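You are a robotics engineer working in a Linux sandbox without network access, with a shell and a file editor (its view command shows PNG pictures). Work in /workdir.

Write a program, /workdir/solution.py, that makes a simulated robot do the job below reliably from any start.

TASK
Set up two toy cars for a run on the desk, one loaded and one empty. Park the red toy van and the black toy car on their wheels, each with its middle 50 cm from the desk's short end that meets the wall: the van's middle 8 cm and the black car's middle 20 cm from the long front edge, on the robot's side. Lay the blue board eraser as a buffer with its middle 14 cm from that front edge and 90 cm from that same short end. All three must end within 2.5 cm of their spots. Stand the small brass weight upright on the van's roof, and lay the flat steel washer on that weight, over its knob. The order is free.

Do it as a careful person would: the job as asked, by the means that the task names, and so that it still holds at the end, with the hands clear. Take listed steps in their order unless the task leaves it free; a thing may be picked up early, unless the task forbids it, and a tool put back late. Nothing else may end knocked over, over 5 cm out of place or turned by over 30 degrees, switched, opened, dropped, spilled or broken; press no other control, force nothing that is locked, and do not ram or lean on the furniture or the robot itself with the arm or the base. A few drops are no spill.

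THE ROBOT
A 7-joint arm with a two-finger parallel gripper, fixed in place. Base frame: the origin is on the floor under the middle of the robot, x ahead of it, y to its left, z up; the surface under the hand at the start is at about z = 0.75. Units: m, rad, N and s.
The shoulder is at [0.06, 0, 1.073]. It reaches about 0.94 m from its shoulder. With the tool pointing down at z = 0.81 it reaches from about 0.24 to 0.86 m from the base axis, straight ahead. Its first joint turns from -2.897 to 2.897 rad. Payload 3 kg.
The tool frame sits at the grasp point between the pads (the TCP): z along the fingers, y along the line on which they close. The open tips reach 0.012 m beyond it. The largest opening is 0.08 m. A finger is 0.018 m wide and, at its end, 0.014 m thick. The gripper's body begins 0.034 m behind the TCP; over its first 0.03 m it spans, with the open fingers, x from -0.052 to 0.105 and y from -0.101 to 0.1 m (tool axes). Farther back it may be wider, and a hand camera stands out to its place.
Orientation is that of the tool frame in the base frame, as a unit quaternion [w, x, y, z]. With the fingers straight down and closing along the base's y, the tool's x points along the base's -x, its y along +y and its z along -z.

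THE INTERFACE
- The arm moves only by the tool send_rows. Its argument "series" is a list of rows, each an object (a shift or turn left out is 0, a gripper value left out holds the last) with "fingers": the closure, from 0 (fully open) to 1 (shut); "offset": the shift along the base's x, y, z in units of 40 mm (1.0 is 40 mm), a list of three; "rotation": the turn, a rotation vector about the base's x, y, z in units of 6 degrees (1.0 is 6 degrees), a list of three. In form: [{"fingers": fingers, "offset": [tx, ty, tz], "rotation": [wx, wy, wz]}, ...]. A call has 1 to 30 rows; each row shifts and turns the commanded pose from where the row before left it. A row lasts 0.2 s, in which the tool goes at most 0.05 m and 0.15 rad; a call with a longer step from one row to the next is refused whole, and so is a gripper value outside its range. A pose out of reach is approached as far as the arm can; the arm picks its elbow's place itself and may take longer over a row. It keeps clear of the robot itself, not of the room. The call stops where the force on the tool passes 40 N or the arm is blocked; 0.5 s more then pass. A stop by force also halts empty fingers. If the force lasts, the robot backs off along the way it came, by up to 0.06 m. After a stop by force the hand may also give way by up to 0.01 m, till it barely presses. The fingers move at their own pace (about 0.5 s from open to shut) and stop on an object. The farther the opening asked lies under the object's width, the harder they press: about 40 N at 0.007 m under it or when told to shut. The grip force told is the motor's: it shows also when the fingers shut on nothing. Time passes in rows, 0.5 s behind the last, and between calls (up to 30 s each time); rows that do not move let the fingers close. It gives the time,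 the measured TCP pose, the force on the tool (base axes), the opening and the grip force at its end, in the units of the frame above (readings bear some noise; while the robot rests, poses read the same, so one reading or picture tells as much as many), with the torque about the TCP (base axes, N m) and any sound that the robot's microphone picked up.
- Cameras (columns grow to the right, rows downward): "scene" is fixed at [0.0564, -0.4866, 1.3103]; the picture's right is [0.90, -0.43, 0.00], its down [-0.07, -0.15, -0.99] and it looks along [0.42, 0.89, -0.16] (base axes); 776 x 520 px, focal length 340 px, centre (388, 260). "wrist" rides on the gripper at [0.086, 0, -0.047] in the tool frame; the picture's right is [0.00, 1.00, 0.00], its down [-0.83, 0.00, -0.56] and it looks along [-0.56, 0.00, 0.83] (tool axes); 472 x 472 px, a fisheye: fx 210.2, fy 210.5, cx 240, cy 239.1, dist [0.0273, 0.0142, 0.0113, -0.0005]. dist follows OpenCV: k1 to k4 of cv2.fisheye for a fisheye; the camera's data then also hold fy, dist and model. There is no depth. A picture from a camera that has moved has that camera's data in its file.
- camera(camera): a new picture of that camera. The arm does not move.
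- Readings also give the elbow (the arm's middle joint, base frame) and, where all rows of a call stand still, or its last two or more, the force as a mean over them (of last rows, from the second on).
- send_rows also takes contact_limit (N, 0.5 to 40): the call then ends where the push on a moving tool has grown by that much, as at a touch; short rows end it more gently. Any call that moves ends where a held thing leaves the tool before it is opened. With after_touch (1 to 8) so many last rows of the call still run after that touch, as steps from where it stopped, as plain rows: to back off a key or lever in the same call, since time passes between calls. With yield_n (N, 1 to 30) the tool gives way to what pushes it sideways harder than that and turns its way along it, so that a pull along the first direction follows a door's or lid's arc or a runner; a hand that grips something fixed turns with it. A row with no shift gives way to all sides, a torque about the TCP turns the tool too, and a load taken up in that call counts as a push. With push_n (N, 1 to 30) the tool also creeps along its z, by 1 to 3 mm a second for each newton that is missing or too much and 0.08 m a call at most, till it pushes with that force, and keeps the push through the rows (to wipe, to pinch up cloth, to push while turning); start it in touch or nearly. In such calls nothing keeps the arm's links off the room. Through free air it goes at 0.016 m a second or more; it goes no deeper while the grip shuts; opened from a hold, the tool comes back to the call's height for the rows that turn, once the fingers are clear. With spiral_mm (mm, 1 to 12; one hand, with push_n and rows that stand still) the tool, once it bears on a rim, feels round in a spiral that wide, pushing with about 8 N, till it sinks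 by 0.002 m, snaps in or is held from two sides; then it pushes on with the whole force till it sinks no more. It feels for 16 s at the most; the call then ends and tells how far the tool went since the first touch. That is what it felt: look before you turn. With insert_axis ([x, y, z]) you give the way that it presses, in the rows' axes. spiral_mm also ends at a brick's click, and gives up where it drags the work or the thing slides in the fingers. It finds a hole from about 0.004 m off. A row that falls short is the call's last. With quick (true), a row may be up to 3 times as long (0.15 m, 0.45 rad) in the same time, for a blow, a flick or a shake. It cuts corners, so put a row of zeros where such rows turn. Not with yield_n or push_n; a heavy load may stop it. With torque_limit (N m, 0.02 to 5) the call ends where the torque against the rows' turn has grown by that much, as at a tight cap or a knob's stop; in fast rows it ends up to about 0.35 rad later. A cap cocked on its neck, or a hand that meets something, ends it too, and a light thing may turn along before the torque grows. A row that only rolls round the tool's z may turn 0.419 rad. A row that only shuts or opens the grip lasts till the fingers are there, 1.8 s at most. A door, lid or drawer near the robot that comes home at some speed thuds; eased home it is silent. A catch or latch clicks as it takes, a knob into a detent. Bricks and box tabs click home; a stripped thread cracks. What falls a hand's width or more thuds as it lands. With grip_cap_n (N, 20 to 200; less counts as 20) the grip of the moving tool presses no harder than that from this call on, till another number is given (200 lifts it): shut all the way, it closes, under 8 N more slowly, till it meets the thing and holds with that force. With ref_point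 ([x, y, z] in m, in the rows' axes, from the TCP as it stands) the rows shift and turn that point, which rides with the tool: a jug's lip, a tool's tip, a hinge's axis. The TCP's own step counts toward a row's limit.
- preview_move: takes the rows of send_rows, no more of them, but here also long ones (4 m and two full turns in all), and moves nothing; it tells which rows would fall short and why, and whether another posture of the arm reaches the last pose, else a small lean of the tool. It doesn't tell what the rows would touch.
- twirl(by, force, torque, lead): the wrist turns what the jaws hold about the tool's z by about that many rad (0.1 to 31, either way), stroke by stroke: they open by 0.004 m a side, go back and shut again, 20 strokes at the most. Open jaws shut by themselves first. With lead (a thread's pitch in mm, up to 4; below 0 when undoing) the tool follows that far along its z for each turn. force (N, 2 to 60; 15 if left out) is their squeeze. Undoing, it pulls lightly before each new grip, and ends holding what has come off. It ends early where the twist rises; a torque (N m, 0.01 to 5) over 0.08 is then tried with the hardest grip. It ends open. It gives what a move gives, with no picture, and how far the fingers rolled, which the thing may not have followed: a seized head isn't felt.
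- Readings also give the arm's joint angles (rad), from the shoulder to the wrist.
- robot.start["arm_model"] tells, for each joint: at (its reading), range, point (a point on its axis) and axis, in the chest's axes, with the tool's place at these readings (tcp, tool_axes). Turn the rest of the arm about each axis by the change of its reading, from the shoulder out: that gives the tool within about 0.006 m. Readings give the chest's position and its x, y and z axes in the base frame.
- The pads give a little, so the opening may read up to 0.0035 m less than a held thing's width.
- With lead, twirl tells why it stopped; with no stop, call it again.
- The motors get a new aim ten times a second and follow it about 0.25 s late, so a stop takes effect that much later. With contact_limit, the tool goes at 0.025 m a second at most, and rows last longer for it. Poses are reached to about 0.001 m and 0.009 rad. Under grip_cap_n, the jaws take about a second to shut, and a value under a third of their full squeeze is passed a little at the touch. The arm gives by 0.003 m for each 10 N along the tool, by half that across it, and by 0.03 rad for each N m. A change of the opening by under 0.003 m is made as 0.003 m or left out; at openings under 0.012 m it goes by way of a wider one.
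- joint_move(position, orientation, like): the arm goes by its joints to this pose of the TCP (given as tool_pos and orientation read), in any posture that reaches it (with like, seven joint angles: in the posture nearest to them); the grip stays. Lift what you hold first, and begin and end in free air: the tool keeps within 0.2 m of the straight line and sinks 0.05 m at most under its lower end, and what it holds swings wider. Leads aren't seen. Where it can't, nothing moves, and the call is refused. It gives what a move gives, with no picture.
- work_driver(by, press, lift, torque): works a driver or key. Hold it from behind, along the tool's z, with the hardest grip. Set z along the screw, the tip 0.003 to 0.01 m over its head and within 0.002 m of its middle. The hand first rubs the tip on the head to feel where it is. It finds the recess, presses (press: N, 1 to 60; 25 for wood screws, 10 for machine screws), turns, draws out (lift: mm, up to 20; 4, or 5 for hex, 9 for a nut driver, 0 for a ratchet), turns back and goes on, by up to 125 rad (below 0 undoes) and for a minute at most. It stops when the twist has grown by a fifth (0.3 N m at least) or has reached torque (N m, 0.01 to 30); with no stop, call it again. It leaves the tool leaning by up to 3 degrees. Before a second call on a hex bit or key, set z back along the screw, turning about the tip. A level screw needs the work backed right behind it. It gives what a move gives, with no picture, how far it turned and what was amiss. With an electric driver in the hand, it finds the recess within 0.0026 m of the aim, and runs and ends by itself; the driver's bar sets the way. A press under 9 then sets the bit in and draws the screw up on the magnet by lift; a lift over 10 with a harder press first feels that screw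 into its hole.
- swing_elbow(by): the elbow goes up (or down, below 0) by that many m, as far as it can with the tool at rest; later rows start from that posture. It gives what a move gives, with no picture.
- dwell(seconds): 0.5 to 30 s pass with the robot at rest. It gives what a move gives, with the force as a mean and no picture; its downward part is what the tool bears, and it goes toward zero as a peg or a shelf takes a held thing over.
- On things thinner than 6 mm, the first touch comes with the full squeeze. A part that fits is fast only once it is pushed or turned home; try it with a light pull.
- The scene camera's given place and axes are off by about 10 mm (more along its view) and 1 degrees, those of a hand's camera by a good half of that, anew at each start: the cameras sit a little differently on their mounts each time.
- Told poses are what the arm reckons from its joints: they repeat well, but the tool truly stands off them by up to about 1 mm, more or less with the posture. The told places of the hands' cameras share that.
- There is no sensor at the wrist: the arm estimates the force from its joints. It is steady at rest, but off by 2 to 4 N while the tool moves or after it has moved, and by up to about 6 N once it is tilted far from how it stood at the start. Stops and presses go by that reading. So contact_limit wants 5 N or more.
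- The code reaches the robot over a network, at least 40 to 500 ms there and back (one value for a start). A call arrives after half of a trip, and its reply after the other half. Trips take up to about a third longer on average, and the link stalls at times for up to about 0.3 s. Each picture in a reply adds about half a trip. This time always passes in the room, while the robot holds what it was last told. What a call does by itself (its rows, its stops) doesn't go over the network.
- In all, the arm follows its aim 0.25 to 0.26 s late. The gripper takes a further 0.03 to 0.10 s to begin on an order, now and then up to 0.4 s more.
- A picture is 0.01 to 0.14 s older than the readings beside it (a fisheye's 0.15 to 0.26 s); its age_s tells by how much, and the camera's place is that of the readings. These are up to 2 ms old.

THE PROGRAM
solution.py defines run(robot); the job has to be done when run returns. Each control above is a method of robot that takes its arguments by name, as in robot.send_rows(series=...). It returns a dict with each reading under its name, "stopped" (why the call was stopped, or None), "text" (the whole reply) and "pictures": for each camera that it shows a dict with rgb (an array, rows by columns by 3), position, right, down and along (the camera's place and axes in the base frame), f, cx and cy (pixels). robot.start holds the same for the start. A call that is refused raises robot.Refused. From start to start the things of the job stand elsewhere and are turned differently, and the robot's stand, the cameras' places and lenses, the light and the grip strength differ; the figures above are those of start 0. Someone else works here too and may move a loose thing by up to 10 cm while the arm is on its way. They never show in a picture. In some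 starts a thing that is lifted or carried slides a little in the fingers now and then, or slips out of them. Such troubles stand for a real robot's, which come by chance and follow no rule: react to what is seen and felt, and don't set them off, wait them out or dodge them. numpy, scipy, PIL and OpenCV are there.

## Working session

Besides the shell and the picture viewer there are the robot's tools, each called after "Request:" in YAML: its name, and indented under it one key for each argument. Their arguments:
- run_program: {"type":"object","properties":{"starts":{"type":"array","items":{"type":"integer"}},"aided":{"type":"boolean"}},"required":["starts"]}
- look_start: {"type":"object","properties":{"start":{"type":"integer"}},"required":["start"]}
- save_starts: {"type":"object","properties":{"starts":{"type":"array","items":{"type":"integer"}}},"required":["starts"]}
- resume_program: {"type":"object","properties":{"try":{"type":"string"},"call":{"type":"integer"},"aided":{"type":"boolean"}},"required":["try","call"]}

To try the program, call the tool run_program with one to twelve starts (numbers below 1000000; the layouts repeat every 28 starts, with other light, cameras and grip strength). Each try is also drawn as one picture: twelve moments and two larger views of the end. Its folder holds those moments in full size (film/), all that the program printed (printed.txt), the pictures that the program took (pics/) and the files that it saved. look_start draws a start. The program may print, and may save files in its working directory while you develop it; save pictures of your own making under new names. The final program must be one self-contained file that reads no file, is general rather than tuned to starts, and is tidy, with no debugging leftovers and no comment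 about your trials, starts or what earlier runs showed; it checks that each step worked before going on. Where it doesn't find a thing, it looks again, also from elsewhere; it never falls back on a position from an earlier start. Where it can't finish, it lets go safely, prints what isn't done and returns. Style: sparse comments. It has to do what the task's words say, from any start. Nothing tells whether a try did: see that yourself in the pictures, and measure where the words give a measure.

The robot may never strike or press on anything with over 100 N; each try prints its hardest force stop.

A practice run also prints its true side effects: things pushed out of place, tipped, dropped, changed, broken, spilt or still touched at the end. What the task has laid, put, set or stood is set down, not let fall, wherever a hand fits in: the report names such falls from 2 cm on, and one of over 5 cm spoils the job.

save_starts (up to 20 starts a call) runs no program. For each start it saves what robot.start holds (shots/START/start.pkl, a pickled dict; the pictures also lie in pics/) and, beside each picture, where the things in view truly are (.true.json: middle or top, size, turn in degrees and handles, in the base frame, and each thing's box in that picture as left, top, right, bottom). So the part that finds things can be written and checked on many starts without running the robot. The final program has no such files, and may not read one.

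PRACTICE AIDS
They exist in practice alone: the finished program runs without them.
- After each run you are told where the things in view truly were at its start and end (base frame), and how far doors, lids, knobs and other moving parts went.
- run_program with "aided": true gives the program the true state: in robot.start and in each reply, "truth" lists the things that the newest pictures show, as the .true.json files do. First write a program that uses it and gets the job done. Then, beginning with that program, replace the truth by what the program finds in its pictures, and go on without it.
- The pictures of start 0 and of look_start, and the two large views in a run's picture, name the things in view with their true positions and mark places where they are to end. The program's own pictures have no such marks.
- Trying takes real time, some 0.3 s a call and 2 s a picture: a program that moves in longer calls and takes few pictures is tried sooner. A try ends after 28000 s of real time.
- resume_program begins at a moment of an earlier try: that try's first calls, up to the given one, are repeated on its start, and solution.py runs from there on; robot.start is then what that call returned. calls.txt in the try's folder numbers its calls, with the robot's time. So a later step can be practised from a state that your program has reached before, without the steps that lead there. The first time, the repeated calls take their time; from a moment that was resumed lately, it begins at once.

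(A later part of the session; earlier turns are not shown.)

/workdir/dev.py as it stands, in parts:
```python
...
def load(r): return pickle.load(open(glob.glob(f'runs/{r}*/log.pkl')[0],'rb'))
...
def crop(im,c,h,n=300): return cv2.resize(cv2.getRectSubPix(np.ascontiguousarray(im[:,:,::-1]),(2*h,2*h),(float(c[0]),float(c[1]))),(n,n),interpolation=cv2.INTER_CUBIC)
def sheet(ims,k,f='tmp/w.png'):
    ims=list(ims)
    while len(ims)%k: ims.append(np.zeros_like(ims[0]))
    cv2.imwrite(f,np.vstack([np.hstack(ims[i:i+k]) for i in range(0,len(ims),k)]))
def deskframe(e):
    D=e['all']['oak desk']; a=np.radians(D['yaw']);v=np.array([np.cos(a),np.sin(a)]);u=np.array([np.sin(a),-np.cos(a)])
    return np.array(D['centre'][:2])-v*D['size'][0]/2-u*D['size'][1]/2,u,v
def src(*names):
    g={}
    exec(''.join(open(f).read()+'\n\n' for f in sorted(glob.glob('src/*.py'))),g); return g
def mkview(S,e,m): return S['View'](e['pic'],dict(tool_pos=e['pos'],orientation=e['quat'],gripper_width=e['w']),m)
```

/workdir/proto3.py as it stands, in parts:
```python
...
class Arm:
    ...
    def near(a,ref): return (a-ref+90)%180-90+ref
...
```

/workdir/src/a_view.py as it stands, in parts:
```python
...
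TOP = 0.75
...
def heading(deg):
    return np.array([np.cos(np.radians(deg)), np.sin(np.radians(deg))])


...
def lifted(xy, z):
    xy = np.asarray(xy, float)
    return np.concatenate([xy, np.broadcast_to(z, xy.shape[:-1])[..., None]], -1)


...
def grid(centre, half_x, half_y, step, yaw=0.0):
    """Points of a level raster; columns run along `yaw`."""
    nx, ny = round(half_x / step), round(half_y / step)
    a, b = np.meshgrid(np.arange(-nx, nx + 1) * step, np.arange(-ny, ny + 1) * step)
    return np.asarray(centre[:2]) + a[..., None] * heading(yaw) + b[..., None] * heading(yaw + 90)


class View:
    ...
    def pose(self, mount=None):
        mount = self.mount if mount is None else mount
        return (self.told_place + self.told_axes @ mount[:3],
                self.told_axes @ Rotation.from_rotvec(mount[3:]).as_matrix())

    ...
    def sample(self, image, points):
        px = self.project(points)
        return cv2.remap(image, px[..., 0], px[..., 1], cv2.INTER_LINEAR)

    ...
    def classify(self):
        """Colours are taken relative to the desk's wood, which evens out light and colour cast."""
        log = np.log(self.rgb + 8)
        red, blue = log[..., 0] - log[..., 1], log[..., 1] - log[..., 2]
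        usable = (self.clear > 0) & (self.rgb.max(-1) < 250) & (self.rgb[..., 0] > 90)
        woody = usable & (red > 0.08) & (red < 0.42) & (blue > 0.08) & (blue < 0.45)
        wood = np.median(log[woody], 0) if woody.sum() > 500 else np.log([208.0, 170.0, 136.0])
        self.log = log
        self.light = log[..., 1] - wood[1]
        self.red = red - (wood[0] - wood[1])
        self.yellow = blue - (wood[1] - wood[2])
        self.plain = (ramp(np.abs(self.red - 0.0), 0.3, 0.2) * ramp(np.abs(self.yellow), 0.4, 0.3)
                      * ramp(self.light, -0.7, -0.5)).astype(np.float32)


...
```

Request:
run_program:
  starts: [3,5,10,12,13,14,16,23]
  aided: true

```text
start 3: the program ran to its end; ended at 297 s after 185 calls; force stops 0; side effects: none; picture: runs/009_start3/film.png
truly, at the start (base frame, m): red toy van middle [0.556, 0.085, 0.764], turned 45.0 degrees; oak desk middle [0.752, 0.278, 0.375], turned 45.0 degrees; black toy car middle [0.792, 0.247, 0.762], turned -17.0 degrees; board eraser middle [0.512, 0.163, 0.764], turned 45.0 degrees; twenty gram weight middle [0.481, 0.085, 0.758], turned -55.0 degrees; washer middle [0.663, -0.049, 0.751], turned 169.0 degrees; portable drive middle [0.706, 0.229, 0.761], turned 124.0 degrees; microphone mute key middle [0.54, 0.405, 0.925], slid to -0.0 (shut 0.0, open 0.002); microphone head middle [0.54, 0.405, 0.87], turned to -0.0 degrees (shut 0.0, open 35.0)
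truly, at the end (base frame, m): red toy van middle [0.249, 0.362, 0.764], turned -45.0 degrees; oak desk middle [0.752, 0.278, 0.375], turned 45.0 degrees; black toy car middle [0.332, 0.443, 0.762], turned -51.0 degrees; board eraser middle [0.574, 0.12, 0.764], turned 57.0 degrees; twenty gram weight middle [0.238, 0.373, 0.782], turned -55.0 degrees; washer middle [0.238, 0.371, 0.788], turned 170.0 degrees; microphone mute key middle [0.54, 0.405, 0.925], slid to -0.0 (shut 0.0, open 0.002); microphone head middle [0.54, 0.405, 0.87], turned to -0.0 degrees (shut 0.0, open 35.0); kit leaflet middle [0.443, 0.528, 0.751], its own corners [[0.453, 0.437, 0.75], [0.531, 0.508, 0.751], [0.432, 0.618, 0.75], [0.354, 0.547, 0.75]], 100% lying open; desk microphone middle [0.54, 0.405, 0.8], turned 45.0 degrees; phone home key middle [0.433, 0.645, 0.761], slid to -0.0 (shut 0.0, open 0.002); top right desk drawer middle [0.472, 0.338, 0.614], slid to 0.0 (shut 0.0, open 0.4); pen middle [0.489, 0.675, 0.765], turned 48.0 degrees; open bead bag middle [0.3, 0.747, 0.759]; microphone cord middle [0.617, 0.539, 0.781]; mobile phone middle [0.479, 0.692, 0.755], turned 45.0 degrees
truly, parts that move: microphone mute key slides from 0 (shut) to 2 (open) mm: -0 at the start, -0 to -0 on the way, -0 at the end; microphone head turns from 0 (shut) to 35 (open) degrees: -0 at the start, -0 to -0 on the way, -0 at the end; top left desk drawer slides from 0 (shut) to 400 (open) mm: 0 at the start, 0 to 0 on the way, 0 at the end; phone home key slides from 0 (shut) to 2 (open) mm: -0 at the start, -0 to -0 on the way, -0 at the end; monitor screen turns from 0 (shut) to 15 (open) degrees: -0 at the start, -0 to -0 on the way, -0 at the end; top right desk drawer slides from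 0 (shut) to 400 (open) mm: 0 at the start, 0 to 0 on the way, 0 at the end; red van front left wheel turns from 0 (shut) to 360 (open) degrees: 0 at the start, -0.5 to 0 on the way, -0.5 at the end; red van rear left wheel turns from 0 (shut) to 360 (open) degrees: 0 at the start, -1.7 to 0 on the way, -1.7 at the end

start 5: the program ran to its end; ended at 273 s after 168 calls; force stops 0; side effects: none; picture: runs/009_start5/film.png
truly, at the start (base frame, m): red toy van middle [0.643, 0.223, 0.764], turned 45.0 degrees; oak desk middle [0.752, 0.349, 0.375], turned 45.0 degrees; black toy car middle [0.792, 0.318, 0.762], turned -17.0 degrees; board eraser middle [0.383, 0.423, 0.764], turned 45.0 degrees; twenty gram weight middle [0.523, 0.393, 0.758], turned -150.0 degrees; washer middle [0.647, 0.005, 0.751], turned -27.0 degrees; microphone mute key middle [0.54, 0.476, 0.925], slid to -0.0 (shut 0.0, open 0.002); microphone head middle [0.54, 0.476, 0.87], turned to -0.0 degrees (shut 0.0, open 35.0); desk microphone middle [0.54, 0.476, 0.8], turned 45.0 degrees; kit leaflet middle [0.443, 0.598, 0.751], its own corners [[0.453, 0.508, 0.75], [0.531, 0.578, 0.751], [0.432, 0.688, 0.75], [0.354, 0.618, 0.75]], 100% lying open; blue toy car middle [0.649, 0.384, 0.762], turned -56.0 degrees; white bottle cap middle [0.654, 0.513, 0.76], turned 45.0 degrees; microphone cord middle [0.617, 0.61, 0.781]; phone home key middle [0.433, 0.716, 0.761], slid to -0.0 (shut 0.0, open 0.002); top right desk drawer middle [0.472, 0.408, 0.614], slid to 0.0 (shut 0.0, open 0.4); paper scrap middle [0.663, 0.592, 0.751], its own corners [[0.644, 0.561, 0.751], [0.698, 0.586, 0.751], [0.681, 0.622, 0.751], [0.627, 0.597, 0.75]], 100% lying open
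truly, at the end (base frame, m): red toy van middle [0.248, 0.434, 0.764], turned -45.0 degrees; oak desk middle [0.752, 0.349, 0.375], turned 45.0 degrees; black toy car middle [0.333, 0.517, 0.762], turned -45.0 degrees; board eraser middle [0.573, 0.19, 0.764], turned 45.0 degrees; twenty gram weight middle [0.236, 0.446, 0.781], turned 177.0 degrees; washer middle [0.532, 0.129, 0.751], turned -30.0 degrees; black car rear right wheel middle [0.31, 0.526, 0.756], turned to -2.5 degrees (shut 0.0, open 360.0); microphone head middle [0.54, 0.476, 0.87], turned to -0.0 degrees (shut 0.0, open 35.0); kit leaflet middle [0.443, 0.598, 0.751], its own corners [[0.453, 0.508, 0.75], [0.531, 0.578, 0.751], [0.432, 0.688, 0.75], [0.354, 0.618, 0.75]], 100% lying open; desk microphone middle [0.54, 0.476, 0.8], turned 45.0 degrees; top right desk drawer middle [0.472, 0.408, 0.614], slid to 0.0 (shut 0.0, open 0.4); pen middle [0.489, 0.746, 0.765], turned 48.0 degrees; open bead bag middle [0.3, 0.818, 0.759]; blue car rear right wheel middle [0.628, 0.397, 0.756], turned to 2.1 degrees (shut 0.0, open 360.0); microphone cord middle [0.617, 0.61, 0.781]; mobile phone middle [0.48, 0.762, 0.755], turned 45.0 degrees
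truly, parts that move: microphone mute key slides from 0 (shut) to 2 (open) mm: -0 at the start, -0 to -0 on the way, -0 at the end; microphone head turns from 0 (shut) to 35 (open) degrees: -0 at the start, -0 to -0 on the way, -0 at the end; phone home key slides from 0 (shut) to 2 (open) mm: -0 at the start, -0 to -0 on the way, -0 at the end; top right desk drawer slides from 0 (shut) to 400 (open) mm: 0 at the start, 0 to 0 on the way, 0 at the end; top left desk drawer slides from 0 (shut) to 400 (open) mm: 0 at the start, 0 to 0 on the way, 0 at the end; monitor screen turns from 0 (shut) to 15 (open) degrees: -0 at the start, -0 to -0 on the way, -0 at the end; red van rear left wheel turns from 0 (shut) to 360 (open) degrees: 0 at the start, 0 to 6.2 on the way, 6.2 at the end; monitor power key slides from 0 (shut) to 2 (open) mm: -0 at the start, -0 to -0 on the way, -0 at the end

start 10: the program ran to its end; ended at 267 s after 174 calls; force stops 0; side effects: none; picture: runs/009_start10/film.png
truly, at the start (base frame, m): red toy van middle [0.636, 0.266, 0.764], turned 45.0 degrees; oak desk middle [0.752, 0.42, 0.375], turned 45.0 degrees; black toy car middle [0.817, 0.392, 0.762], turned -17.0 degrees; board eraser middle [0.536, 0.361, 0.764], turned 45.0 degrees; twenty gram weight middle [0.321, 0.47, 0.758], turned 45.0 degrees; washer middle [0.548, 0.134, 0.751], turned -15.0 degrees; portable drive middle [0.706, 0.371, 0.761], turned 124.0 degrees; blue toy car middle [0.649, 0.455, 0.762], turned -56.0 degrees; microphone head middle [0.54, 0.547, 0.87], turned to -0.0 degrees (shut 0.0, open 35.0); desk microphone middle [0.54, 0.547, 0.8], turned 45.0 degrees; top right desk drawer middle [0.472, 0.479, 0.614],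 slid to 0.0 (shut 0.0, open 0.4); white bottle cap middle [0.654, 0.583, 0.76], turned 45.0 degrees; soft measuring tape middle [0.811, -0.026, 0.757], its own corners [[0.785, -0.047, 0.751], [1.014, -0.231, 0.75], [1.026, -0.221, 0.75], [0.785, -0.047, 0.767]], 57% lying open
truly, at the end (base frame, m): red toy van middle [0.249, 0.502, 0.764], turned -26.0 degrees; oak desk middle [0.752, 0.42, 0.375], turned 45.0 degrees; black toy car middle [0.334, 0.587, 0.762], turned -45.0 degrees; board eraser middle [0.573, 0.262, 0.764], turned 45.0 degrees; twenty gram weight middle [0.246, 0.503, 0.782], turned 45.0 degrees; washer middle [0.244, 0.503, 0.788], turned -20.0 degrees; microphone head middle [0.54, 0.547, 0.87], turned to -0.0 degrees (shut 0.0, open 35.0); kit leaflet middle [0.443, 0.669, 0.751], its own corners [[0.453, 0.579, 0.75], [0.531, 0.649, 0.751], [0.432, 0.759, 0.75], [0.354, 0.689, 0.75]], 100% lying open; desk microphone middle [0.54, 0.547, 0.8], turned 45.0 degrees; top right desk drawer middle [0.472, 0.479, 0.614], slid to 0.0 (shut 0.0, open 0.4); pen middle [0.489, 0.817, 0.765], turned 48.0 degrees; open bead bag middle [0.3, 0.889, 0.759]; microphone cord middle [0.617, 0.681, 0.781]; mobile phone middle [0.479, 0.833, 0.755], turned 45.0 degrees; top left desk drawer middle [0.165, 0.786, 0.614], slid to 0.0 (shut 0.0, open 0.4); blue toy car middle [0.649, 0.455, 0.762], turned -56.0 degrees
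truly, parts that move: microphone head turns from 0 (shut) to 35 (open) degrees: -0 at the start, -0 to -0 on the way, -0 at the end; top right desk drawer slides from 0 (shut) to 400 (open) mm: 0 at the start, 0 to 0 on the way, 0 at the end; top left desk drawer slides from 0 (shut) to 400 (open) mm: 0 at the start, 0 to 0 on the way, 0 at the end; phone home key slides from 0 (shut) to 2 (open) mm: -0 at the start, -0 to -0 on the way, -0 at the end; monitor screen turns from 0 (shut) to 15 (open) degrees: -0 at the start, -0 to -0 on the way, -0 at the end; microphone mute key slides from 0 (shut) to 2 (open) mm: -0 at the start, -0 to -0 on the way, -0 at the end; red van rear left wheel turns from 0 (shut) to 360 (open) degrees: 0 at the start, -81.4 to 0 on the way, -81.4 at the end; red van front left wheel turns from 0 (shut) to 360 (open) degrees: 0 at the start, -323.6 to 0 on the way, -323.6 at the end

start 12: the program ran to its end; ended at 264 s after 175 calls; force stops 0; side effects: none; picture: runs/009_start12/film.png
truly, at the start (base frame, m): red toy van middle [0.656, 0.235, 0.764], turned 45.0 degrees; oak desk middle [0.787, 0.384, 0.375], turned 45.0 degrees; black toy car middle [0.827, 0.353, 0.762], turned -17.0 degrees; board eraser middle [0.455, 0.317, 0.764], turned 45.0 degrees; twenty gram weight middle [0.61, 0.426, 0.758], turned 77.0 degrees; washer middle [0.574, 0.141, 0.751], turned 51.0 degrees; microphone mute key middle [0.575, 0.511, 0.925], slid to -0.0 (shut 0.0, open 0.002); microphone head middle [0.575, 0.511, 0.87], turned to -0.0 degrees (shut 0.0, open 35.0); kit leaflet middle [0.478, 0.633, 0.751], its own corners [[0.489, 0.543, 0.75], [0.567, 0.614, 0.751], [0.468, 0.724, 0.75], [0.39, 0.653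, 0.75]], 100% lying open; desk microphone middle [0.575, 0.511, 0.8], turned 45.0 degrees
truly, at the end (base frame, m): red toy van middle [0.284, 0.465, 0.764], turned -44.0 degrees; oak desk middle [0.787, 0.384, 0.375], turned 45.0 degrees; black toy car middle [0.368, 0.551, 0.762], turned -45.0 degrees; board eraser middle [0.609, 0.226, 0.764], turned 45.0 degrees; twenty gram weight middle [0.268, 0.482, 0.781], turned 9.0 degrees; washer middle [0.266, 0.484, 0.784], turned 54.0 degrees; microphone mute key middle [0.575, 0.511, 0.925], slid to -0.0 (shut 0.0, open 0.002); microphone head middle [0.575, 0.511, 0.87], turned to -0.0 degrees (shut 0.0, open 35.0); kit leaflet middle [0.478, 0.633, 0.751], its own corners [[0.489, 0.543, 0.75], [0.567, 0.614, 0.751], [0.468, 0.724, 0.75], [0.39, 0.653, 0.75]], 100% lying open; desk microphone middle [0.575, 0.511, 0.8], turned 45.0 degrees; top right desk drawer middle [0.508, 0.444, 0.614], slid to 0.0 (shut 0.0, open 0.4); pen middle [0.524, 0.781, 0.765], turned 48.0 degrees; open bead bag middle [0.335, 0.853, 0.759]; microphone cord middle [0.653, 0.645, 0.781]; mobile phone middle [0.515, 0.798, 0.755], turned 45.0 degrees; blue toy car middle [0.685, 0.42, 0.762], turned -56.0 degrees
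truly, parts that move: microphone mute key slides from 0 (shut) to 2 (open) mm: -0 at the start, -0 to -0 on the way, -0 at the end; microphone head turns from 0 (shut) to 35 (open) degrees: -0 at the start, -0 to -0 on the way, -0 at the end; top left desk drawer slides from 0 (shut) to 400 (open) mm: 0 at the start, 0 to 0 on the way, 0 at the end; phone home key slides from 0 (shut) to 2 (open) mm: -0 at the start, -0 to -0 on the way, -0 at the end; monitor screen turns from 0 (shut) to 15 (open) degrees: -0 at the start, -0 to -0 on the way, -0 at the end; blue car rear right wheel turns from 0 (shut) to 360 (open) degrees: 2.1 at the start, 2.1 to 2.1 on the way, 2.1 at the end; top right desk drawer slides from 0 (shut) to 400 (open) mm: 0 at the start, 0 to 0 on the way, 0 at the end; red van rear left wheel turns from 0 (shut) to 360 (open) degrees: 0 at the start, -0.6 to 0 on the way, -0.6 at the end

start 13: the program ran to its end; ended at 295 s after 175 calls; force stops 0; side effects: none; picture: runs/009_start13/film.png
truly, at the start (base frame, m): red toy van middle [0.595, 0.165, 0.764], turned 45.0 degrees; oak desk middle [0.717, 0.314, 0.375], turned 45.0 degrees; black toy car middle [0.757, 0.283, 0.762], turned -17.0 degrees; board eraser middle [0.415, 0.159, 0.764], turned 45.0 degrees; twenty gram weight middle [0.269, 0.258, 0.758], turned -44.0 degrees; washer middle [0.636, 0.016, 0.751], turned 65.0 degrees; microphone mute key middle [0.504, 0.441, 0.925], slid to -0.0 (shut 0.0, open 0.002); microphone head middle [0.504, 0.441, 0.87], turned to -0.0 degrees (shut 0.0, open 35.0); portable drive middle [0.671, 0.265, 0.761], turned 124.0 degrees; blue toy car middle [0.614, 0.349, 0.762], turned -56.0 degrees; desk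 microphone middle [0.504, 0.441, 0.8], turned 45.0 degrees
truly, at the end (base frame, m): red toy van middle [0.213, 0.396, 0.764], turned -45.0 degrees; oak desk middle [0.717, 0.314, 0.375], turned 45.0 degrees; black toy car middle [0.298, 0.481, 0.762], turned -45.0 degrees; board eraser middle [0.538, 0.155, 0.764], turned 45.0 degrees; twenty gram weight middle [0.199, 0.41, 0.781], turned -43.0 degrees; washer middle [0.199, 0.411, 0.784], turned 64.0 degrees; black car front right wheel middle [0.307, 0.457, 0.756], turned to -4.3 degrees (shut 0.0, open 360.0); microphone mute key middle [0.504, 0.441, 0.925], slid to -0.0 (shut 0.0, open 0.002); microphone head middle [0.504, 0.441, 0.87], turned to -0.0 degrees (shut 0.0, open 35.0); kit leaflet middle [0.407, 0.563, 0.751], its own corners [[0.418, 0.473, 0.75], [0.496, 0.543, 0.751], [0.397, 0.653, 0.75], [0.319, 0.583, 0.75]], 100% lying open; desk microphone middle [0.504, 0.441, 0.8], turned 45.0 degrees; phone home key middle [0.397, 0.68, 0.761], slid to -0.0 (shut 0.0, open 0.002); top right desk drawer middle [0.437, 0.373, 0.614], slid to 0.0 (shut 0.0, open 0.4); pen middle [0.453, 0.711, 0.765], turned 48.0 degrees; open bead bag middle [0.264, 0.783, 0.759]; microphone cord middle [0.582, 0.574, 0.781]
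truly, parts that move: microphone mute key slides from 0 (shut) to 2 (open) mm: -0 at the start, -0 to -0 on the way, -0 at the end; microphone head turns from 0 (shut) to 35 (open) degrees: -0 at the start, -0 to -0 on the way, -0 at the end; top left desk drawer slides from 0 (shut) to 400 (open) mm: 0 at the start, 0 to 0 on the way, 0 at the end; phone home key slides from 0 (shut) to 2 (open) mm: -0 at the start, -0 to -0 on the way, -0 at the end; top right desk drawer slides from 0 (shut) to 400 (open) mm: 0 at the start, 0 to 0 on the way, 0 at the end; red van rear left wheel turns from 0 (shut) to 360 (open) degrees: 0 at the start, -2.6 to 0 on the way, -2.6 at the end; monitor power key slides from 0 (shut) to 2 (open) mm: -0 at the start, -0 to -0 on the way, -0 at the end; black car front left wheel turns from 0 (shut) to 360 (open) degrees: 0 at the start, -2.6 to 0.1 on the way, -2.6 at the end

start 14: the program ran to its end; ended at 309 s after 169 calls; force stops 0; side effects: red van tipped; mass tipped; picture: runs/009_start14/film.png
truly, at the start (base frame, m): red toy van middle [0.633, 0.224, 0.764], turned 45.0 degrees; oak desk middle [0.752, 0.349, 0.375], turned 45.0 degrees; black toy car middle [0.792, 0.318, 0.762], turned -17.0 degrees; board eraser middle [0.387, 0.421, 0.764], turned 45.0 degrees; twenty gram weight middle [0.402, 0.368, 0.758], turned 74.0 degrees; washer middle [0.724, -0.115, 0.751], turned 107.0 degrees; microphone mute key middle [0.54, 0.476, 0.925], slid to -0.0 (shut 0.0, open 0.002); microphone head middle [0.54, 0.476, 0.87], turned to -0.0 degrees (shut 0.0, open 35.0); desk microphone middle [0.54, 0.476, 0.8], turned 45.0 degrees; blue toy car middle [0.649, 0.384, 0.762], turned -56.0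 degrees; portable drive middle [0.706, 0.3, 0.761], turned 124.0 degrees; top right desk drawer middle [0.472, 0.408, 0.614], slid to 0.0 (shut 0.0, open 0.4); white bottle cap middle [0.654, 0.513, 0.76], turned 45.0 degrees; kit leaflet middle [0.443, 0.598, 0.751], its own corners [[0.453, 0.508, 0.75], [0.531, 0.578, 0.751], [0.432, 0.688, 0.75], [0.354, 0.618, 0.75]], 100% lying open; microphone cord middle [0.617, 0.61, 0.781]; paper scrap middle [0.663, 0.592, 0.751], its own corners [[0.644, 0.561, 0.751], [0.698, 0.586, 0.751], [0.681, 0.623, 0.751], [0.627, 0.597, 0.75]], 100% lying open
truly, at the end (base frame, m): red toy van middle [0.572, 0.134, 0.763], turned 24.0 degrees; oak desk middle [0.752, 0.349, 0.375], turned 45.0 degrees; black toy car middle [0.333, 0.517, 0.762], turned -45.0 degrees; board eraser middle [0.573, 0.19, 0.764], turned 45.0 degrees; twenty gram weight middle [0.482, 0.18, 0.758], turned 144.0 degrees; washer middle [0.513, 0.179, 0.751], turned 28.0 degrees; black car rear right wheel middle [0.31, 0.526, 0.756], turned to -7.3 degrees (shut 0.0, open 360.0); black car front right wheel middle [0.343, 0.494, 0.756], turned to -7.3 degrees (shut 0.0, open 360.0); microphone head middle [0.54, 0.476, 0.87], turned to -0.0 degrees (shut 0.0, open 35.0); kit leaflet middle [0.443, 0.598, 0.751], its own corners [[0.453, 0.508, 0.75], [0.531, 0.578, 0.751], [0.432, 0.688, 0.75], [0.354, 0.618, 0.75]], 100% lying open; desk microphone middle [0.54, 0.476, 0.8], turned 45.0 degrees; top right desk drawer middle [0.472, 0.408, 0.614], slid to 0.0 (shut 0.0, open 0.4); pen middle [0.489, 0.746, 0.765], turned 48.0 degrees; open bead bag middle [0.3, 0.818, 0.759]; blue car rear right wheel middle [0.628, 0.397, 0.756], turned to 2.1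 degrees (shut 0.0, open 360.0); microphone cord middle [0.617, 0.61, 0.781]
truly, parts that move: microphone mute key slides from 0 (shut) to 2 (open) mm: -0 at the start, -0 to -0 on the way, -0 at the end; microphone head turns from 0 (shut) to 35 (open) degrees: -0 at the start, -0 to -0 on the way, -0 at the end; top right desk drawer slides from 0 (shut) to 400 (open) mm: 0 at the start, 0 to 0 on the way, 0 at the end; top left desk drawer slides from 0 (shut) to 400 (open) mm: 0 at the start, 0 to 0 on the way, 0 at the end; phone home key slides from 0 (shut) to 2 (open) mm: -0 at the start, -0 to -0 on the way, -0 at the end; monitor screen turns from 0 (shut) to 15 (open) degrees: -0 at the start, -0 to -0 on the way, -0 at the end; red van rear left wheel turns from 0 (shut) to 360 (open) degrees: 0 at the start, -3.9 to 0 on the way, -3.9 at the end; monitor power key slides from 0 (shut) to 2 (open) mm: -0 at the start, -0 to -0 on the way, -0 at the end

start 16: the program ran to its end; ended at 230 s after 172 calls; force stops 0; side effects: none; picture: runs/009_start16/film.png
truly, at the start (base frame, m): red toy van middle [0.617, 0.219, 0.764], turned 45.0 degrees; oak desk middle [0.787, 0.384, 0.375], turned 45.0 degrees; black toy car middle [0.827, 0.353, 0.762], turned -17.0 degrees; board eraser middle [0.545, 0.361, 0.764], turned 45.0 degrees; twenty gram weight middle [0.537, 0.264, 0.758], turned -133.0 degrees; washer middle [0.514, 0.286, 0.751], turned 32.0 degrees
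truly, at the end (base frame, m): red toy van middle [0.281, 0.468, 0.764], turned -43.0 degrees; oak desk middle [0.787, 0.384, 0.375], turned 45.0 degrees; black toy car middle [0.369, 0.552, 0.762], turned -45.0 degrees; board eraser middle [0.608, 0.225, 0.764], turned 45.0 degrees; twenty gram weight middle [0.263, 0.485, 0.781], turned 137.0 degrees; washer middle [0.471, 0.319, 0.751], turned 32.0 degrees; microphone mute key middle [0.575, 0.511, 0.925], slid to -0.0 (shut 0.0, open 0.002); microphone head middle [0.575, 0.511, 0.87], turned to -0.0 degrees (shut 0.0, open 35.0); kit leaflet middle [0.478, 0.633, 0.751], its own corners [[0.489, 0.543, 0.75], [0.567, 0.614, 0.751], [0.468, 0.724, 0.75], [0.39, 0.653, 0.75]], 100% lying open; desk microphone middle [0.575, 0.511, 0.8], turned 45.0 degrees; top right desk drawer middle [0.508, 0.444, 0.614], slid to 0.0 (shut 0.0, open 0.4); pen middle [0.524, 0.781, 0.765], turned 48.0 degrees; open bead bag middle [0.335, 0.853, 0.759]; microphone cord middle [0.653, 0.645, 0.781]; mobile phone middle [0.515, 0.798, 0.755], turned 45.0 degrees; top left desk drawer middle [0.201, 0.751, 0.614], slid to 0.0 (shut 0.0, open 0.4)
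truly, parts that move: top left desk drawer slides from 0 (shut) to 400 (open) mm: 0 at the start, 0 to 0 on the way, 0 at the end; microphone mute key slides from 0 (shut) to 2 (open) mm: -0 at the start, -0 to -0 on the way, -0 at the end; microphone head turns from 0 (shut) to 35 (open) degrees: -0 at the start, -0 to -0 on the way, -0 at the end; monitor screen turns from 0 (shut) to 15 (open) degrees: -0 at the start, -0 to -0 on the way, -0 at the end; blue car rear right wheel turns from 0 (shut) to 360 (open) degrees: 2.1 at the start, 2.1 to 2.1 on the way, 2.1 at the end; top right desk drawer slides from 0 (shut) to 400 (open) mm: 0 at the start, 0 to 0 on the way, 0 at the end; phone home key slides from 0 (shut) to 2 (open) mm: -0 at the start, -0 to -0 on the way, -0 at the end; red van rear left wheel turns from 0 (shut) to 360 (open) degrees: 0 at the start, -2 to 0 on the way, -2 at the end

start 23: the program ran to its end; ended at 264 s after 169 calls; force stops 0; side effects: none; picture: runs/009_start23/film.png
truly, at the start (base frame, m): red toy van middle [0.578, 0.172, 0.764], turned 45.0 degrees; oak desk middle [0.752, 0.349, 0.375], turned 45.0 degrees; black toy car middle [0.792, 0.318, 0.762], turned -17.0 degrees; board eraser middle [0.448, 0.317, 0.764], turned 45.0 degrees; twenty gram weight middle [0.566, 0.292, 0.758], turned 119.0 degrees; washer middle [0.544, 0.058, 0.751], turned 118.0 degrees; portable drive middle [0.707, 0.3, 0.761], turned 124.0 degrees; blue toy car middle [0.649, 0.384, 0.762], turned -56.0 degrees; microphone mute key middle [0.54, 0.476, 0.925], slid to -0.0 (shut 0.0, open 0.002); microphone head middle [0.54, 0.476, 0.87], turned to -0.0 degrees (shut 0.0, open 35.0); soft measuring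 tape middle [0.811, -0.097, 0.757], its own corners [[0.785, -0.118, 0.751], [1.014, -0.302, 0.75], [1.026, -0.292, 0.75], [0.785, -0.118, 0.767]], 57% lying open; desk microphone middle [0.54, 0.476, 0.8], turned 45.0 degrees
truly, at the end (base frame, m): red toy van middle [0.244, 0.434, 0.764], turned -45.0 degrees; oak desk middle [0.752, 0.349, 0.375], turned 45.0 degrees; black toy car middle [0.332, 0.514, 0.762], turned -46.0 degrees; board eraser middle [0.573, 0.19, 0.764], turned 45.0 degrees; twenty gram weight middle [0.245, 0.435, 0.782], turned 65.0 degrees; washer middle [0.399, 0.218, 0.751], turned -61.0 degrees; microphone mute key middle [0.54, 0.476, 0.925], slid to -0.0 (shut 0.0, open 0.002); microphone head middle [0.54, 0.476, 0.87], turned to -0.0 degrees (shut 0.0, open 35.0); kit leaflet middle [0.443, 0.598, 0.751], its own corners [[0.453, 0.508, 0.75], [0.531, 0.578, 0.751], [0.432, 0.688, 0.75], [0.354, 0.618, 0.75]], 100% lying open; desk microphone middle [0.54, 0.476, 0.8], turned 45.0 degrees; phone home key middle [0.433, 0.716, 0.761], slid to -0.0 (shut 0.0, open 0.002); top right desk drawer middle [0.472, 0.408, 0.614], slid to 0.0 (shut 0.0, open 0.4); pen middle [0.489, 0.746, 0.765], turned 48.0 degrees; open bead bag middle [0.3, 0.818, 0.759]; microphone cord middle [0.617, 0.61, 0.781]; mobile phone middle [0.48, 0.762, 0.755], turned 45.0 degrees
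truly, parts that move: microphone mute key slides from 0 (shut) to 2 (open) mm: -0 at the start, -0 to -0 on the way, -0 at the end; microphone head turns from 0 (shut) to 35 (open) degrees: -0 at the start, -0 to -0 on the way, -0 at the end; top left desk drawer slides from 0 (shut) to 400 (open) mm: 0 at the start, 0 to 0 on the way, 0 at the end; phone home key slides from 0 (shut) to 2 (open) mm: -0 at the start, -0 to -0 on the way, -0 at the end; top right desk drawer slides from 0 (shut) to 400 (open) mm: 0 at the start, 0 to 0 on the way, 0 at the end; red van rear left wheel turns from 0 (shut) to 360 (open) degrees: 0 at the start, -4.7 to 0 on the way, -4.7 at the end; red van front left wheel turns from 0 (shut) to 360 (open) degrees: 0 at the start, -6.7 to 0 on the way, -6.7 at the end; monitor power key slides from 0 (shut) to 2 (open) mm: -0 at the start, -0 to -0 on the way, -0 at the end
```

```bash
cd /workdir; grep -h ELBOW runs/009_start3/out.txt | head -3 | cut -c1-250; for s in 3 5 10 12 13 14 16 23; do echo "=== $s $(grep -c ELBOW runs/009_start$s/out.txt)"; grep -E "STOP|SHORT|MOVED|LOST|ROOF|^up washer|^carry" runs/009_start$s/out.txt | grep -v -E "force on the tool changed" | sed 's/twenty gram //; s/stopped in row//; s/; the commanded pose is now the measured one//; s/{.name.*.tilt/tilt/; s/ t [0-9.]*$//' | awk '/^carry/{ if ($0 ~ /red toy van/) sub(/carry red toy van \[[^]]*\]/,"V"); else if ($0 ~ /black/) sub(/carry black toy car \[[^]]*\]/,"B"); else if ($0 ~ /eraser/) sub(/carry board eraser \[[^]]*\]/,"E"); else sub(/ \[[^]]*\]/,""); sub(/\[[^]]*\] rel/,""); gsub(/ +/," "); printf "%s | ", $0; next} !s[substr($0,1,12)]++{print "\n"substr($0,1,130)}'; echo; done | grep -v '^$'
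```

```text
   ELBOW [0.963, 0.197, 0.649, 2.129, -0.162, 0.86, -0.644] [0.091, 0.1321, 1.3701] [0.963, 0.195, 0.649, 2.131, -0.161, 0.859, -0.644] [0.091, 0.1321, 1.3701] [ 0.0004 -0.0002  0.0001] None 1.2000000000000002
   ELBOW [-0.047, 0.552, 0.426, 1.593, -0.253, 1.052, -2.691] [0.291, 0.0231, 1.303] [0.307, 0.51, -0.003, 1.6, 0.003, 1.031, -2.838] [0.2759, 0.068, 1.308] [-0.0001  0.0002  0.0001] None 1.5
   ELBOW [0.937, 0.613, -0.607, 1.773, -0.065, 0.457, -2.309] [0.238, 0.163, 1.292] [0.834, 0.578, -0.494, 1.77, -0.209, 0.468, -2.215] [0.246, 0.1471, 1.298] [-0.0001  0.0003  0.0002] None 1.1999999999999886
=== 3 9
V -45.0 0 [-1.3 1.3 -2.2] w 0.0286 30.4 | B -45.0 7 [ 0.8 -0.4 -7.3] w 0.0286 29.3 | carry weight -55.0 0 [ 0.2 -0.1 -5. ] w 0.0147 30.3 | 
ROOF 0.016 -0.014849242404917511 -0.000707106781186549 tilt': 5, 'foot_top_z': [0.772, 0.791]}
MOVED washer
carry washer 168.0 0 [ -0.8 -0.9 -11.1] w 0.0224 29.7 | 
up washer [0.238, 0.371, 0.788] 170.0 24 [0.781, 0.795] rel [  0.1   0.  -58.4] w 0.0396 0.1
E 57.0 0 [ 0.4 1.6 -5.1] w 0.0317 29.2 | 
=== 5 8
V -45.0 0 [-1.2 2. -1.2] w 0.0286 26.4 | B -45.0 0 [ 0.6 -0.1 -6.8] w 0.029 26.2 | carry weight 177.0 1 [ 0.4 0.3 -6. ] w 0.0147 26.3 | 
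ROOF 0.016 -0.016970562748477157 -1.3175848197035038e-18 tilt': 5, 'foot_top_z': [0.772, 0.791]}
   STOP  9: the held thing left the tool [0.5021, 0.1613, 0.812] [0.8, 1.4, 0.8] 0.0 []
LOST washer [0.532, 0.129, 0.751] -30.0 0 [0.75, 0.752] rel [ 29.9 -32.3 -61. ] w 0.0 20.2
E 45.0 0 [ 0.1 0. -4.5] w 0.0323 24.6 | 
=== 10 9
   SHORT [0.26586409 0.80360543 0.975     ] time_s: 10.8
V -26.0 0 [ 0.8 -0.7 -2.2] w 0.0285 44.0 | B -45.0 0 [ 0.4 -1. -6.9] w 0.0288 43.8 | carry weight 45.0 0 [-0.6 -0.8 -5.4] w 0.0141 44.0 | 
ROOF 0.005 -0.004033547331985749 -0.0008546905408571436 tilt': 3, 'foot_top_z': [0.773, 0.791]}
carry washer -15.0 0 [ -1.2 -1.2 -11.7] w 0.0222 43.8 | 
up washer [0.244, 0.503, 0.788] -20.0 30 [0.779, 0.798] rel [ -0.4   0.2 -59.4] w 0.0402 0.0
E 45.0 0 [ 0.7 1. -8.9] w 0.0309 42.7 | 
=== 12 8
   SHORT [0.30086409 0.76760543 0.975     ] time_s: 9.9
V -44.0 0 [-0.6 -0.2 -1.8] w 0.0288 21.6 | B -45.0 0 [-0.3 1.1 -5.9] w 0.029 22.2 | carry weight 9.0 1 [ 0.1 -0.3 -5.5] w 0.0147 22.0 | 
ROOF 0.024 -0.02401328747368031 0.0018335824787517644 tilt': 5, 'foot_top_z': [0.772, 0.79]}
carry washer 52.0 0 [ 0.1 -0.5 -11.1] w 0.0229 21.7 | 
up washer [0.266, 0.484, 0.784] 54.0 9 [0.781, 0.787] rel [ -0.2   0.5 -58.7] w 0.0398 0.1
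E 45.0 1 [ 0.2 -0.5 -2.7] w 0.0334 20.2 | 
=== 13 7
V -45.0 1 [ 0.1 -0.6 -2.9] w 0.0286 22.1 | B -45.0 0 [-0.2 0.5 -5.4] w 0.0291 21.7 | carry weight -44.0 6 [-0.1 -0.3 -6.4] w 0.0146 22.4 | 
ROOF 0.02 -0.01979898987322329 -2.055105320368571e-17 tilt': 5, 'foot_top_z': [0.772, 0.79]}
carry washer 65.0 0 [ -0.6 -0.4 -10.9] w 0.0224 22.3 | 
up washer [0.199, 0.411, 0.784] 64.0 5 [0.782, 0.787] rel [ -1.1   0.6 -59. ] w 0.0394 0.1
E 45.0 0 [-0.3 0.1 -4.1] w 0.034 19.7 | 
=== 14 9
   STOP  5: the held thing left the tool [0.4864, 0.2453, 0.8031] [-0.4, 2.0, 1.5] 0.0 []
LOST red toy van [0.543, 0.164, 0.763] 35.0 111 [0.744, 0.781] rel [ 56.6 -81.3 -40.1] w 0.0 23.4
B -45.0 0 [-0.8 -0.4 -7.2] w 0.0289 35.1 | carry weight 81.0 0 [-0.6 -0.1 -5. ] w 0.0143 34.8 | 
ROOF 0.024 -0.027849469452338245 0.03170815433328281 tilt': 91, 'foot_top_z': [0.748, 0.768]}
carry washer 108.0 0 [ 0.1 -0.3 -10.7] w 0.0221 34.8 | 
up washer [0.497, 0.181, 0.76] 102.0 49 [0.748, 0.771] rel [ -4.8   7.8 -82.5] w 0.0402 0.0
E 45.0 0 [ 0.6 0.7 -9.2] w 0.0313 35.1 | 
=== 16 11
   SHORT [0.30086409 0.76760543 0.975     ] time_s: 10.4
V -43.0 0 [-1.3 0.8 -5.2] w 0.0282 40.3 | B -45.0 0 [-0.7 0.2 -6.9] w 0.0288 40.0 | carry weight 137.0 0 [-0.3 0.6 -5.5] w 0.0141 39.9 | 
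ROOF 0.024 -0.024758338750207526 0.00015704244640088404 tilt': 5, 'foot_top_z': [0.772, 0.79]}
   STOP  4: the held thing left the tool [0.4398, 0.346, 0.8121] [-1.1, 1.5, 0.5] 0.0 []
LOST washer [0.471, 0.319, 0.751] 32.0 0 [0.75, 0.752] rel [ 31.2 -27.  -61.1] w 0.0 30.0
E 45.0 0 [ 0.5 1.2 -4.7] w 0.0312 39.4 | 
=== 23 9
   SHORT [0.57778396 0.17178396 0.8026    ] time_s: 71.0
V -45.0 1 [-2.1 2.9 -2.9] w 0.0283 38.1 | B -45.0 4 [ 0.9 -0.9 -6. ] w 0.0287 37.1 | carry weight 66.0 0 [ 0.5 -0.2 -5.3] w 0.0143 37.5 | 
ROOF 0.002 7.36586625591085e-20 0.0014142135623730963 tilt': 3, 'foot_top_z': [0.773, 0.791]}
   STOP  8: the held thing left the tool [0.4268, 0.2046, 0.8125] [-0.6, 0.8, -1.4] 0.0 []
LOST washer [0.399, 0.218, 0.751] -61.0 0 [0.75, 0.752] rel [-27.8  13.4 -61.5] w 0.0 29.4
E 45.0 1 [ 0.3 1. -5.3] w 0.0321 35.7 | 
```

```bash
cd /workdir; grep -h -A14 SHORT runs/009_start12/out.txt runs/009_start23/out.txt | grep -E "out of reach|SHORT|joint ang|tool_pos" | cut -c1-220; cat > t_cal.py <<'E'
from dev import *
import time,os,sys
S=src(); np.set_printoptions(suppress=True,precision=2,linewidth=200)
for d in sorted(glob.glob('runs/009*')):
  r=os.path.basename(d); L=pickle.load(open(d+'/log.pkl','rb')); c,u,v=deskframe(L[0])
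  P=S['grid'](c+0.7*u+0.2*v,0.65,0.22,0.001,-45); on=((P-c)@v>0.03)
  m=np.zeros(6); V=[mkview(S,e,m) for e in L if e['tag']=='survey']
  t=time.time(); n,res=S['calibrate'](V,P,0.001,on)
  print(r,len(V),n,round(res*1000,3),m[:3]*1000,np.degrees(m[3:]),round(time.time()-t,1))
  pickle.dump(m,open(f'tmp/mount_{r}.pkl','wb'))
E
python3 t_cal.py; cat >> dev.py <<'E'
import os
def runs(pat='00[589]*'):
    for d in sorted(glob.glob('runs/'+pat)):
        r=os.path.basename(d); f=glob.glob(f'tmp/mount_{r}.pkl') or glob.glob(f'tmp/mount_{r[:3]}.pkl')
        if os.path.exists(d+'/log.pkl') and f: yield r,pickle.load(open(d+'/log.pkl','rb')),pickle.load(open(f[0],'rb'))
E
python3 - <<'E'
from dev import *
S=src()
r,L,m=next(runs('009_start13'))
ims=[]
for n in ('red toy van','black toy car','board eraser'):
  for e in L:
    if e['tag']=='look '+n or e['tag']=='grip '+n:
        V=mkview(S,e,m); t=e['all'][n]
        if e['tag'][0]=='g': ims.append(crop(e['pic']['rgb'],(240,300),110,330)); continue
        z={'r':0.774,'b':0.762}[n[0]] if n!='board eraser' else 0.775
        P=S['grid'](t['centre'],0.066,0.066,0.0004,t['yaw'])[:330,:330]
        im=V.sample(e['pic']['rgb'],S['lifted'](P,z))[:,:,::-1].copy()
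        for k in range(-6,7): cv2.line(im,(165+25*k,161),(165+25*k,169),(0,255,0)); cv2.line(im,(161,165+25*k),(169,165+25*k),(0,255,0))
        ims.append(im)
sheet(ims,4)
E
```

```text
   SHORT [0.30086409 0.76760543 0.975     ] time_s: 9.9
tool_pos: [0.295, 0.7635, 0.9747]
joint angles: [1.278, 1.196, -0.017, 0.407, 0.016, 1.538, 0.438]
out of reach, approached as far as the arm can: row 13 (row 13: the arm is stretched; short by 0.008 m and 0.052 rad)
   SHORT [0.57778396 0.17178396 0.8026    ] time_s: 71.0
tool_pos: [0.5811, 0.174, 0.803]
joint angles: [0.49, 0.476, -0.154, 2.208, 0.157, 0.468, -0.574]
009_start10 12 7114 0.179 [-1.66 -1.35 -9.95] [-0.2  -0.18 -0.47] 12.3
009_start12 12 10798 0.151 [ 0.88  0.9  -9.16] [-0.5  -0.16 -0.02] 12.8
009_start13 12 8451 0.138 [-2.96 -5.37 -8.65] [ 0.3  -0.22 -0.26] 12.5
009_start14 12 9004 0.133 [-6.17  0.93  5.38] [0.17 0.57 0.05] 11.3
009_start16 12 7627 0.183 [ 4.08 -2.52 -0.45] [-0.54  0.43  0.05] 10.8
009_start23 12 10857 0.114 [ 2.83 -1.38 -4.01] [-0.18  0.6   0.53] 11.3
009_start3 12 11006 0.136 [  7.83   0.41 -13.83] [0.21 0.55 0.2 ] 12.5
009_start5 12 8700 0.149 [ 6.09 -1.55  7.19] [-0.22  0.44 -0.17] 11.8
```

View /workdir/tmp/w.png

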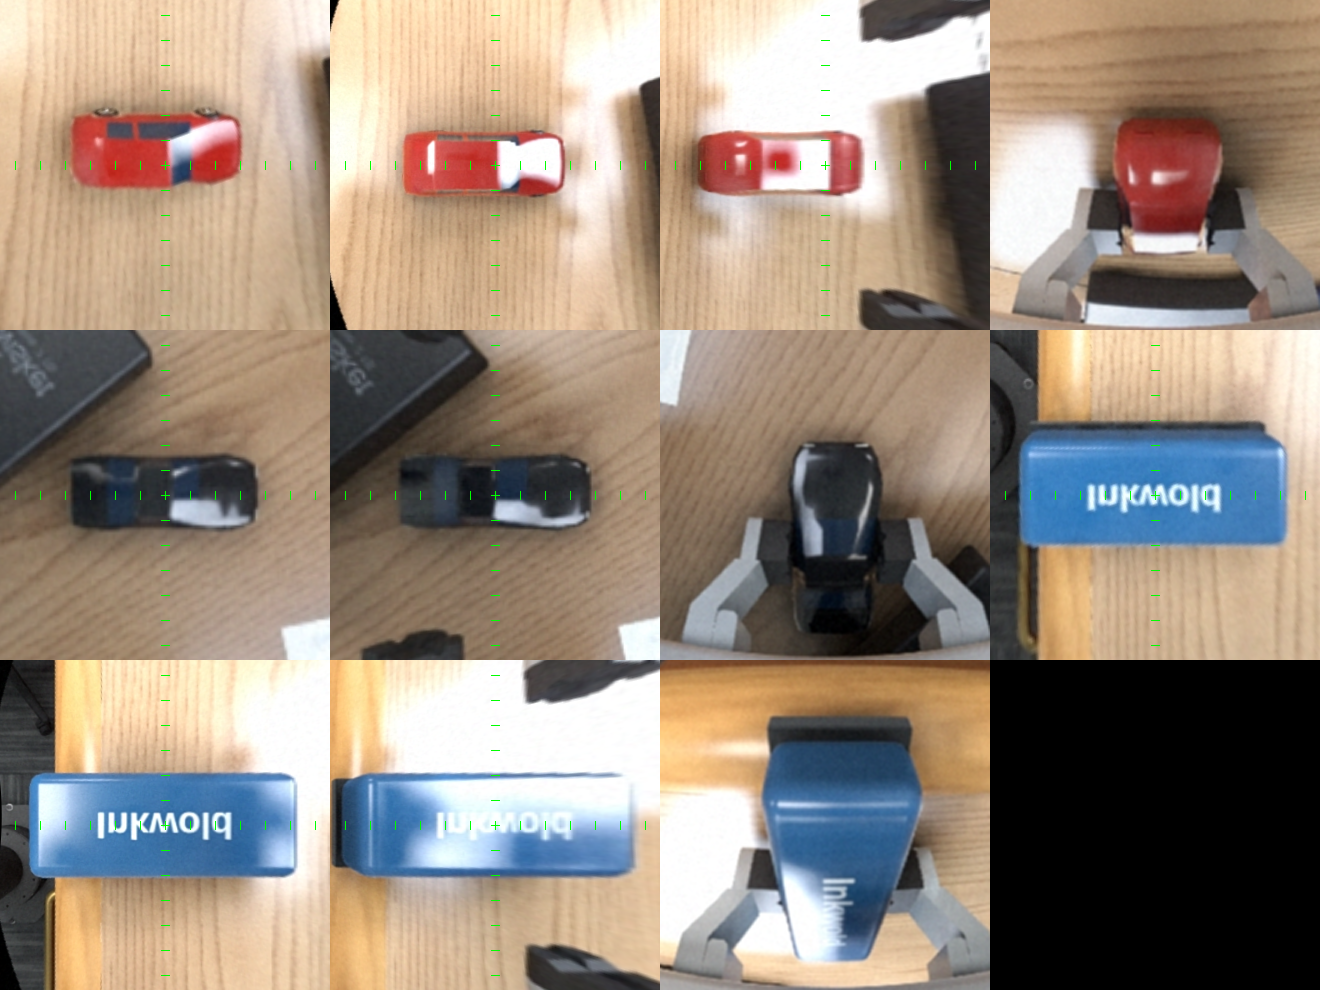

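```bash
cd /workdir; python3 - <<'E'
s=open('src/a_view.py').read()
s=s.replace("""        self.plain = (ramp""","""        self.warmth = ((self.rgb[..., 0] - self.rgb[..., 2]) / (np.exp(wood[0]) - np.exp(wood[2]))).astype(np.float32)
        self.plain = (ramp""")
open('src/a_view.py','w').write(s)
E
cat > src/b_desk.py <<'E'
class Desk:
    """Desk coordinates: u from the end at the wall, v from the front edge."""

    def __init__(self, corner, yaw):
        self.corner, self.yaw = np.asarray(corner, float), yaw
        self.axes = np.array([heading(yaw), heading(yaw + 90)])

    def point(self, u, v):
        return self.corner + np.array([u, v]) @ self.axes

    def coords(self, xy):
        return (np.asarray(xy)[..., :2] - self.corner) @ self.axes.T


def warmth_map(views, points, z):
    total, weight = 0, 0
    for view in views:
        place = view.pose()[0]
        slant = np.linalg.norm(points - place[:2], axis=-1) / (place[2] - z)
        w = (view.sample(view.clear, lifted(points, z)) > 0.99) * (slant < 2) / (0.3 + slant ** 2) ** 2
        total = total + w * np.clip(view.sample(view.warmth, lifted(points, z)), 0, 1.3)
        weight = weight + w
    return np.where(weight > 0, total / np.maximum(weight, 1e-9), np.nan)


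def rise(warmth, width, least):
    """For each row of a raster, how much more like wood the rows after it are than those before."""
    step = ndimage.correlate1d(warmth, np.r_[-np.ones(width), 0, np.ones(width)] / width, axis=0, cval=np.nan, mode="constant")
    seen = np.isfinite(step).sum(1)
    return np.nansum(step, 1) / np.maximum(seen, least)


def find_front_edge(views, near=None):
    """The desk's long edge as (direction along it, distance from the base axis, strength)."""
    step = 0.004 if near is None else 0.001
    yaws = np.arange(-150, -20, 1.5) if near is None else near[0] + np.arange(-2.4, 2.5, 0.15)
    middle, half = (0.45, 0.32) if near is None else (near[1], 0.04)
    best = (0, 0, -1)
    for yaw in yaws:
        points = grid(middle * heading(yaw + 90), 0.6, 0.01, 0.01, yaw)[1] + \
            np.arange(-half, half, step)[:, None, None] * heading(yaw + 90)
        score = rise(warmth_map(views, points, TOP - 0.011), 4, 50)
        if score.max() > best[2]:
            best = (float(yaw), middle - half + step * score.argmax(), float(score.max()))
    return best


def find_end(views, yaw, distance):
    """The desk's end on the robot's left as (place along the front edge, strength)."""
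    places = np.arange(-1.0, -0.1, 0.002)
    across = np.arange(0.03, 0.26, 0.005)
    points = places[:, None, None] * heading(yaw) + (distance + across)[None, :, None] * heading(yaw + 90)
    warmth = warmth_map(views, points, TOP - 0.006)
    score = np.minimum(rise(warmth, 3, 30), rise(warmth, 25, 30) + 0.2)
    return float(places[score.argmax()]), float(score.max())
E
cat > t_desk.py <<'E'
from dev import *
import json,time
S=src()
for s in range(28):
    d=pickle.load(open(f'shots/{s}/start.pkl','rb'))
    T={t['name']:t for t in json.load(open(f'shots/{s}/pics/000_wrist.true.json'))['things']+json.load(open(f'shots/{s}/pics/000_scene.true.json'))['things']}
    c,u,v=deskframe({'all':T}); V=S['View'](d['pictures']['wrist'],d,np.zeros(6))
    y,r,q=S['find_front_edge']([V]); print(f"{s}:{y+45:.1f},{(r-c@v)*1000:.0f},{q:.2f}",end='  ')
print()
for r,L,m in runs():
    c,u,v=deskframe(L[0]); V=[mkview(S,e,m) for e in L if e['tag']=='survey']; t=time.time()
    y,d,q=S['find_front_edge'](V,(-44,c@v+0.01)); e,q2=S['find_end'](V,y,d)
    V0=[mkview(S,x,np.zeros(6)) for x in L if x['tag']=='survey']
    print(r,f"{y+45:.2f} {(d-c@v)*1000:.1f} {q:.2f} end {(e-c@u)*1000:.1f} {q2:.2f} t{time.time()-t:.1f} single",[(round((a-c@u)*1000),round(b,2)) for a,b in(S['find_end']([x],-45,c@v) for x in V0[:4])])
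E
python3 t_desk.py
```

```text
0:0.0,-1,0.86  1:0.0,0,0.70  2:0.0,-10,1.18  3:0.0,-8,0.88  4:0.0,-2,1.19  5:0.0,-10,1.12  6:-1.5,-10,0.66  7:0.0,-1,0.99  8:0.0,-6,1.16  9:-1.5,-8,0.52  10:-1.5,12,1.09  11:0.0,-12,0.86  12:0.0,-8,0.67  13:0.0,3,0.80  14:0.0,2,1.17  15:-1.5,-8,0.76  16:0.0,-16,0.70  17:0.0,-6,0.79  18:0.0,12,1.16  19:0.0,-14,0.88  20:0.0,-8,1.01  21:0.0,-10,0.92  22:0.0,6,1.08  23:0.0,-10,0.85  24:0.0,-14,0.75  25:0.0,8,1.15  26:0.0,-4,1.11  27:0.0,0,1.09  
009_start10 -0.20 2.0 0.77 end 10.2 0.79 t0.8 single [(14, 0.84), (12, 0.89), (12, 0.53), (32, 0.52)]
009_start12 -0.20 2.0 0.84 end 10.0 0.96 t0.7 single [(20, 1.0), (20, 0.79), (26, 0.77), (24, 0.2)]
009_start13 -0.20 0.0 0.77 end 10.0 0.89 t0.7 single [(4, 0.92), (10, 0.58), (6, 0.62), (12, 0.2)]
009_start14 -0.20 3.0 0.91 end 8.0 1.01 t0.7 single [(8, 1.04), (6, 0.57), (4, 0.64), (4, 0.06)]
009_start16 -0.05 2.0 0.77 end 10.0 0.84 t0.7 single [(14, 0.86), (18, 0.66), (22, 0.58), (6, 0.11)]
009_start23 -0.20 1.0 0.80 end 8.0 0.88 t0.7 single [(12, 0.9), (24, 0.59), (30, 0.68), (6, 0.04)]
009_start3 -0.05 1.0 0.75 end 9.8 0.81 t0.7 single [(12, 0.82), (34, 0.63), (44, 0.68), (10, 0.13)]
009_start5 -0.05 0.0 0.80 end 10.0 0.86 t0.7 single [(8, 0.86), (12, 0.52), (10, 0.57), (286, 0.01)]
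```

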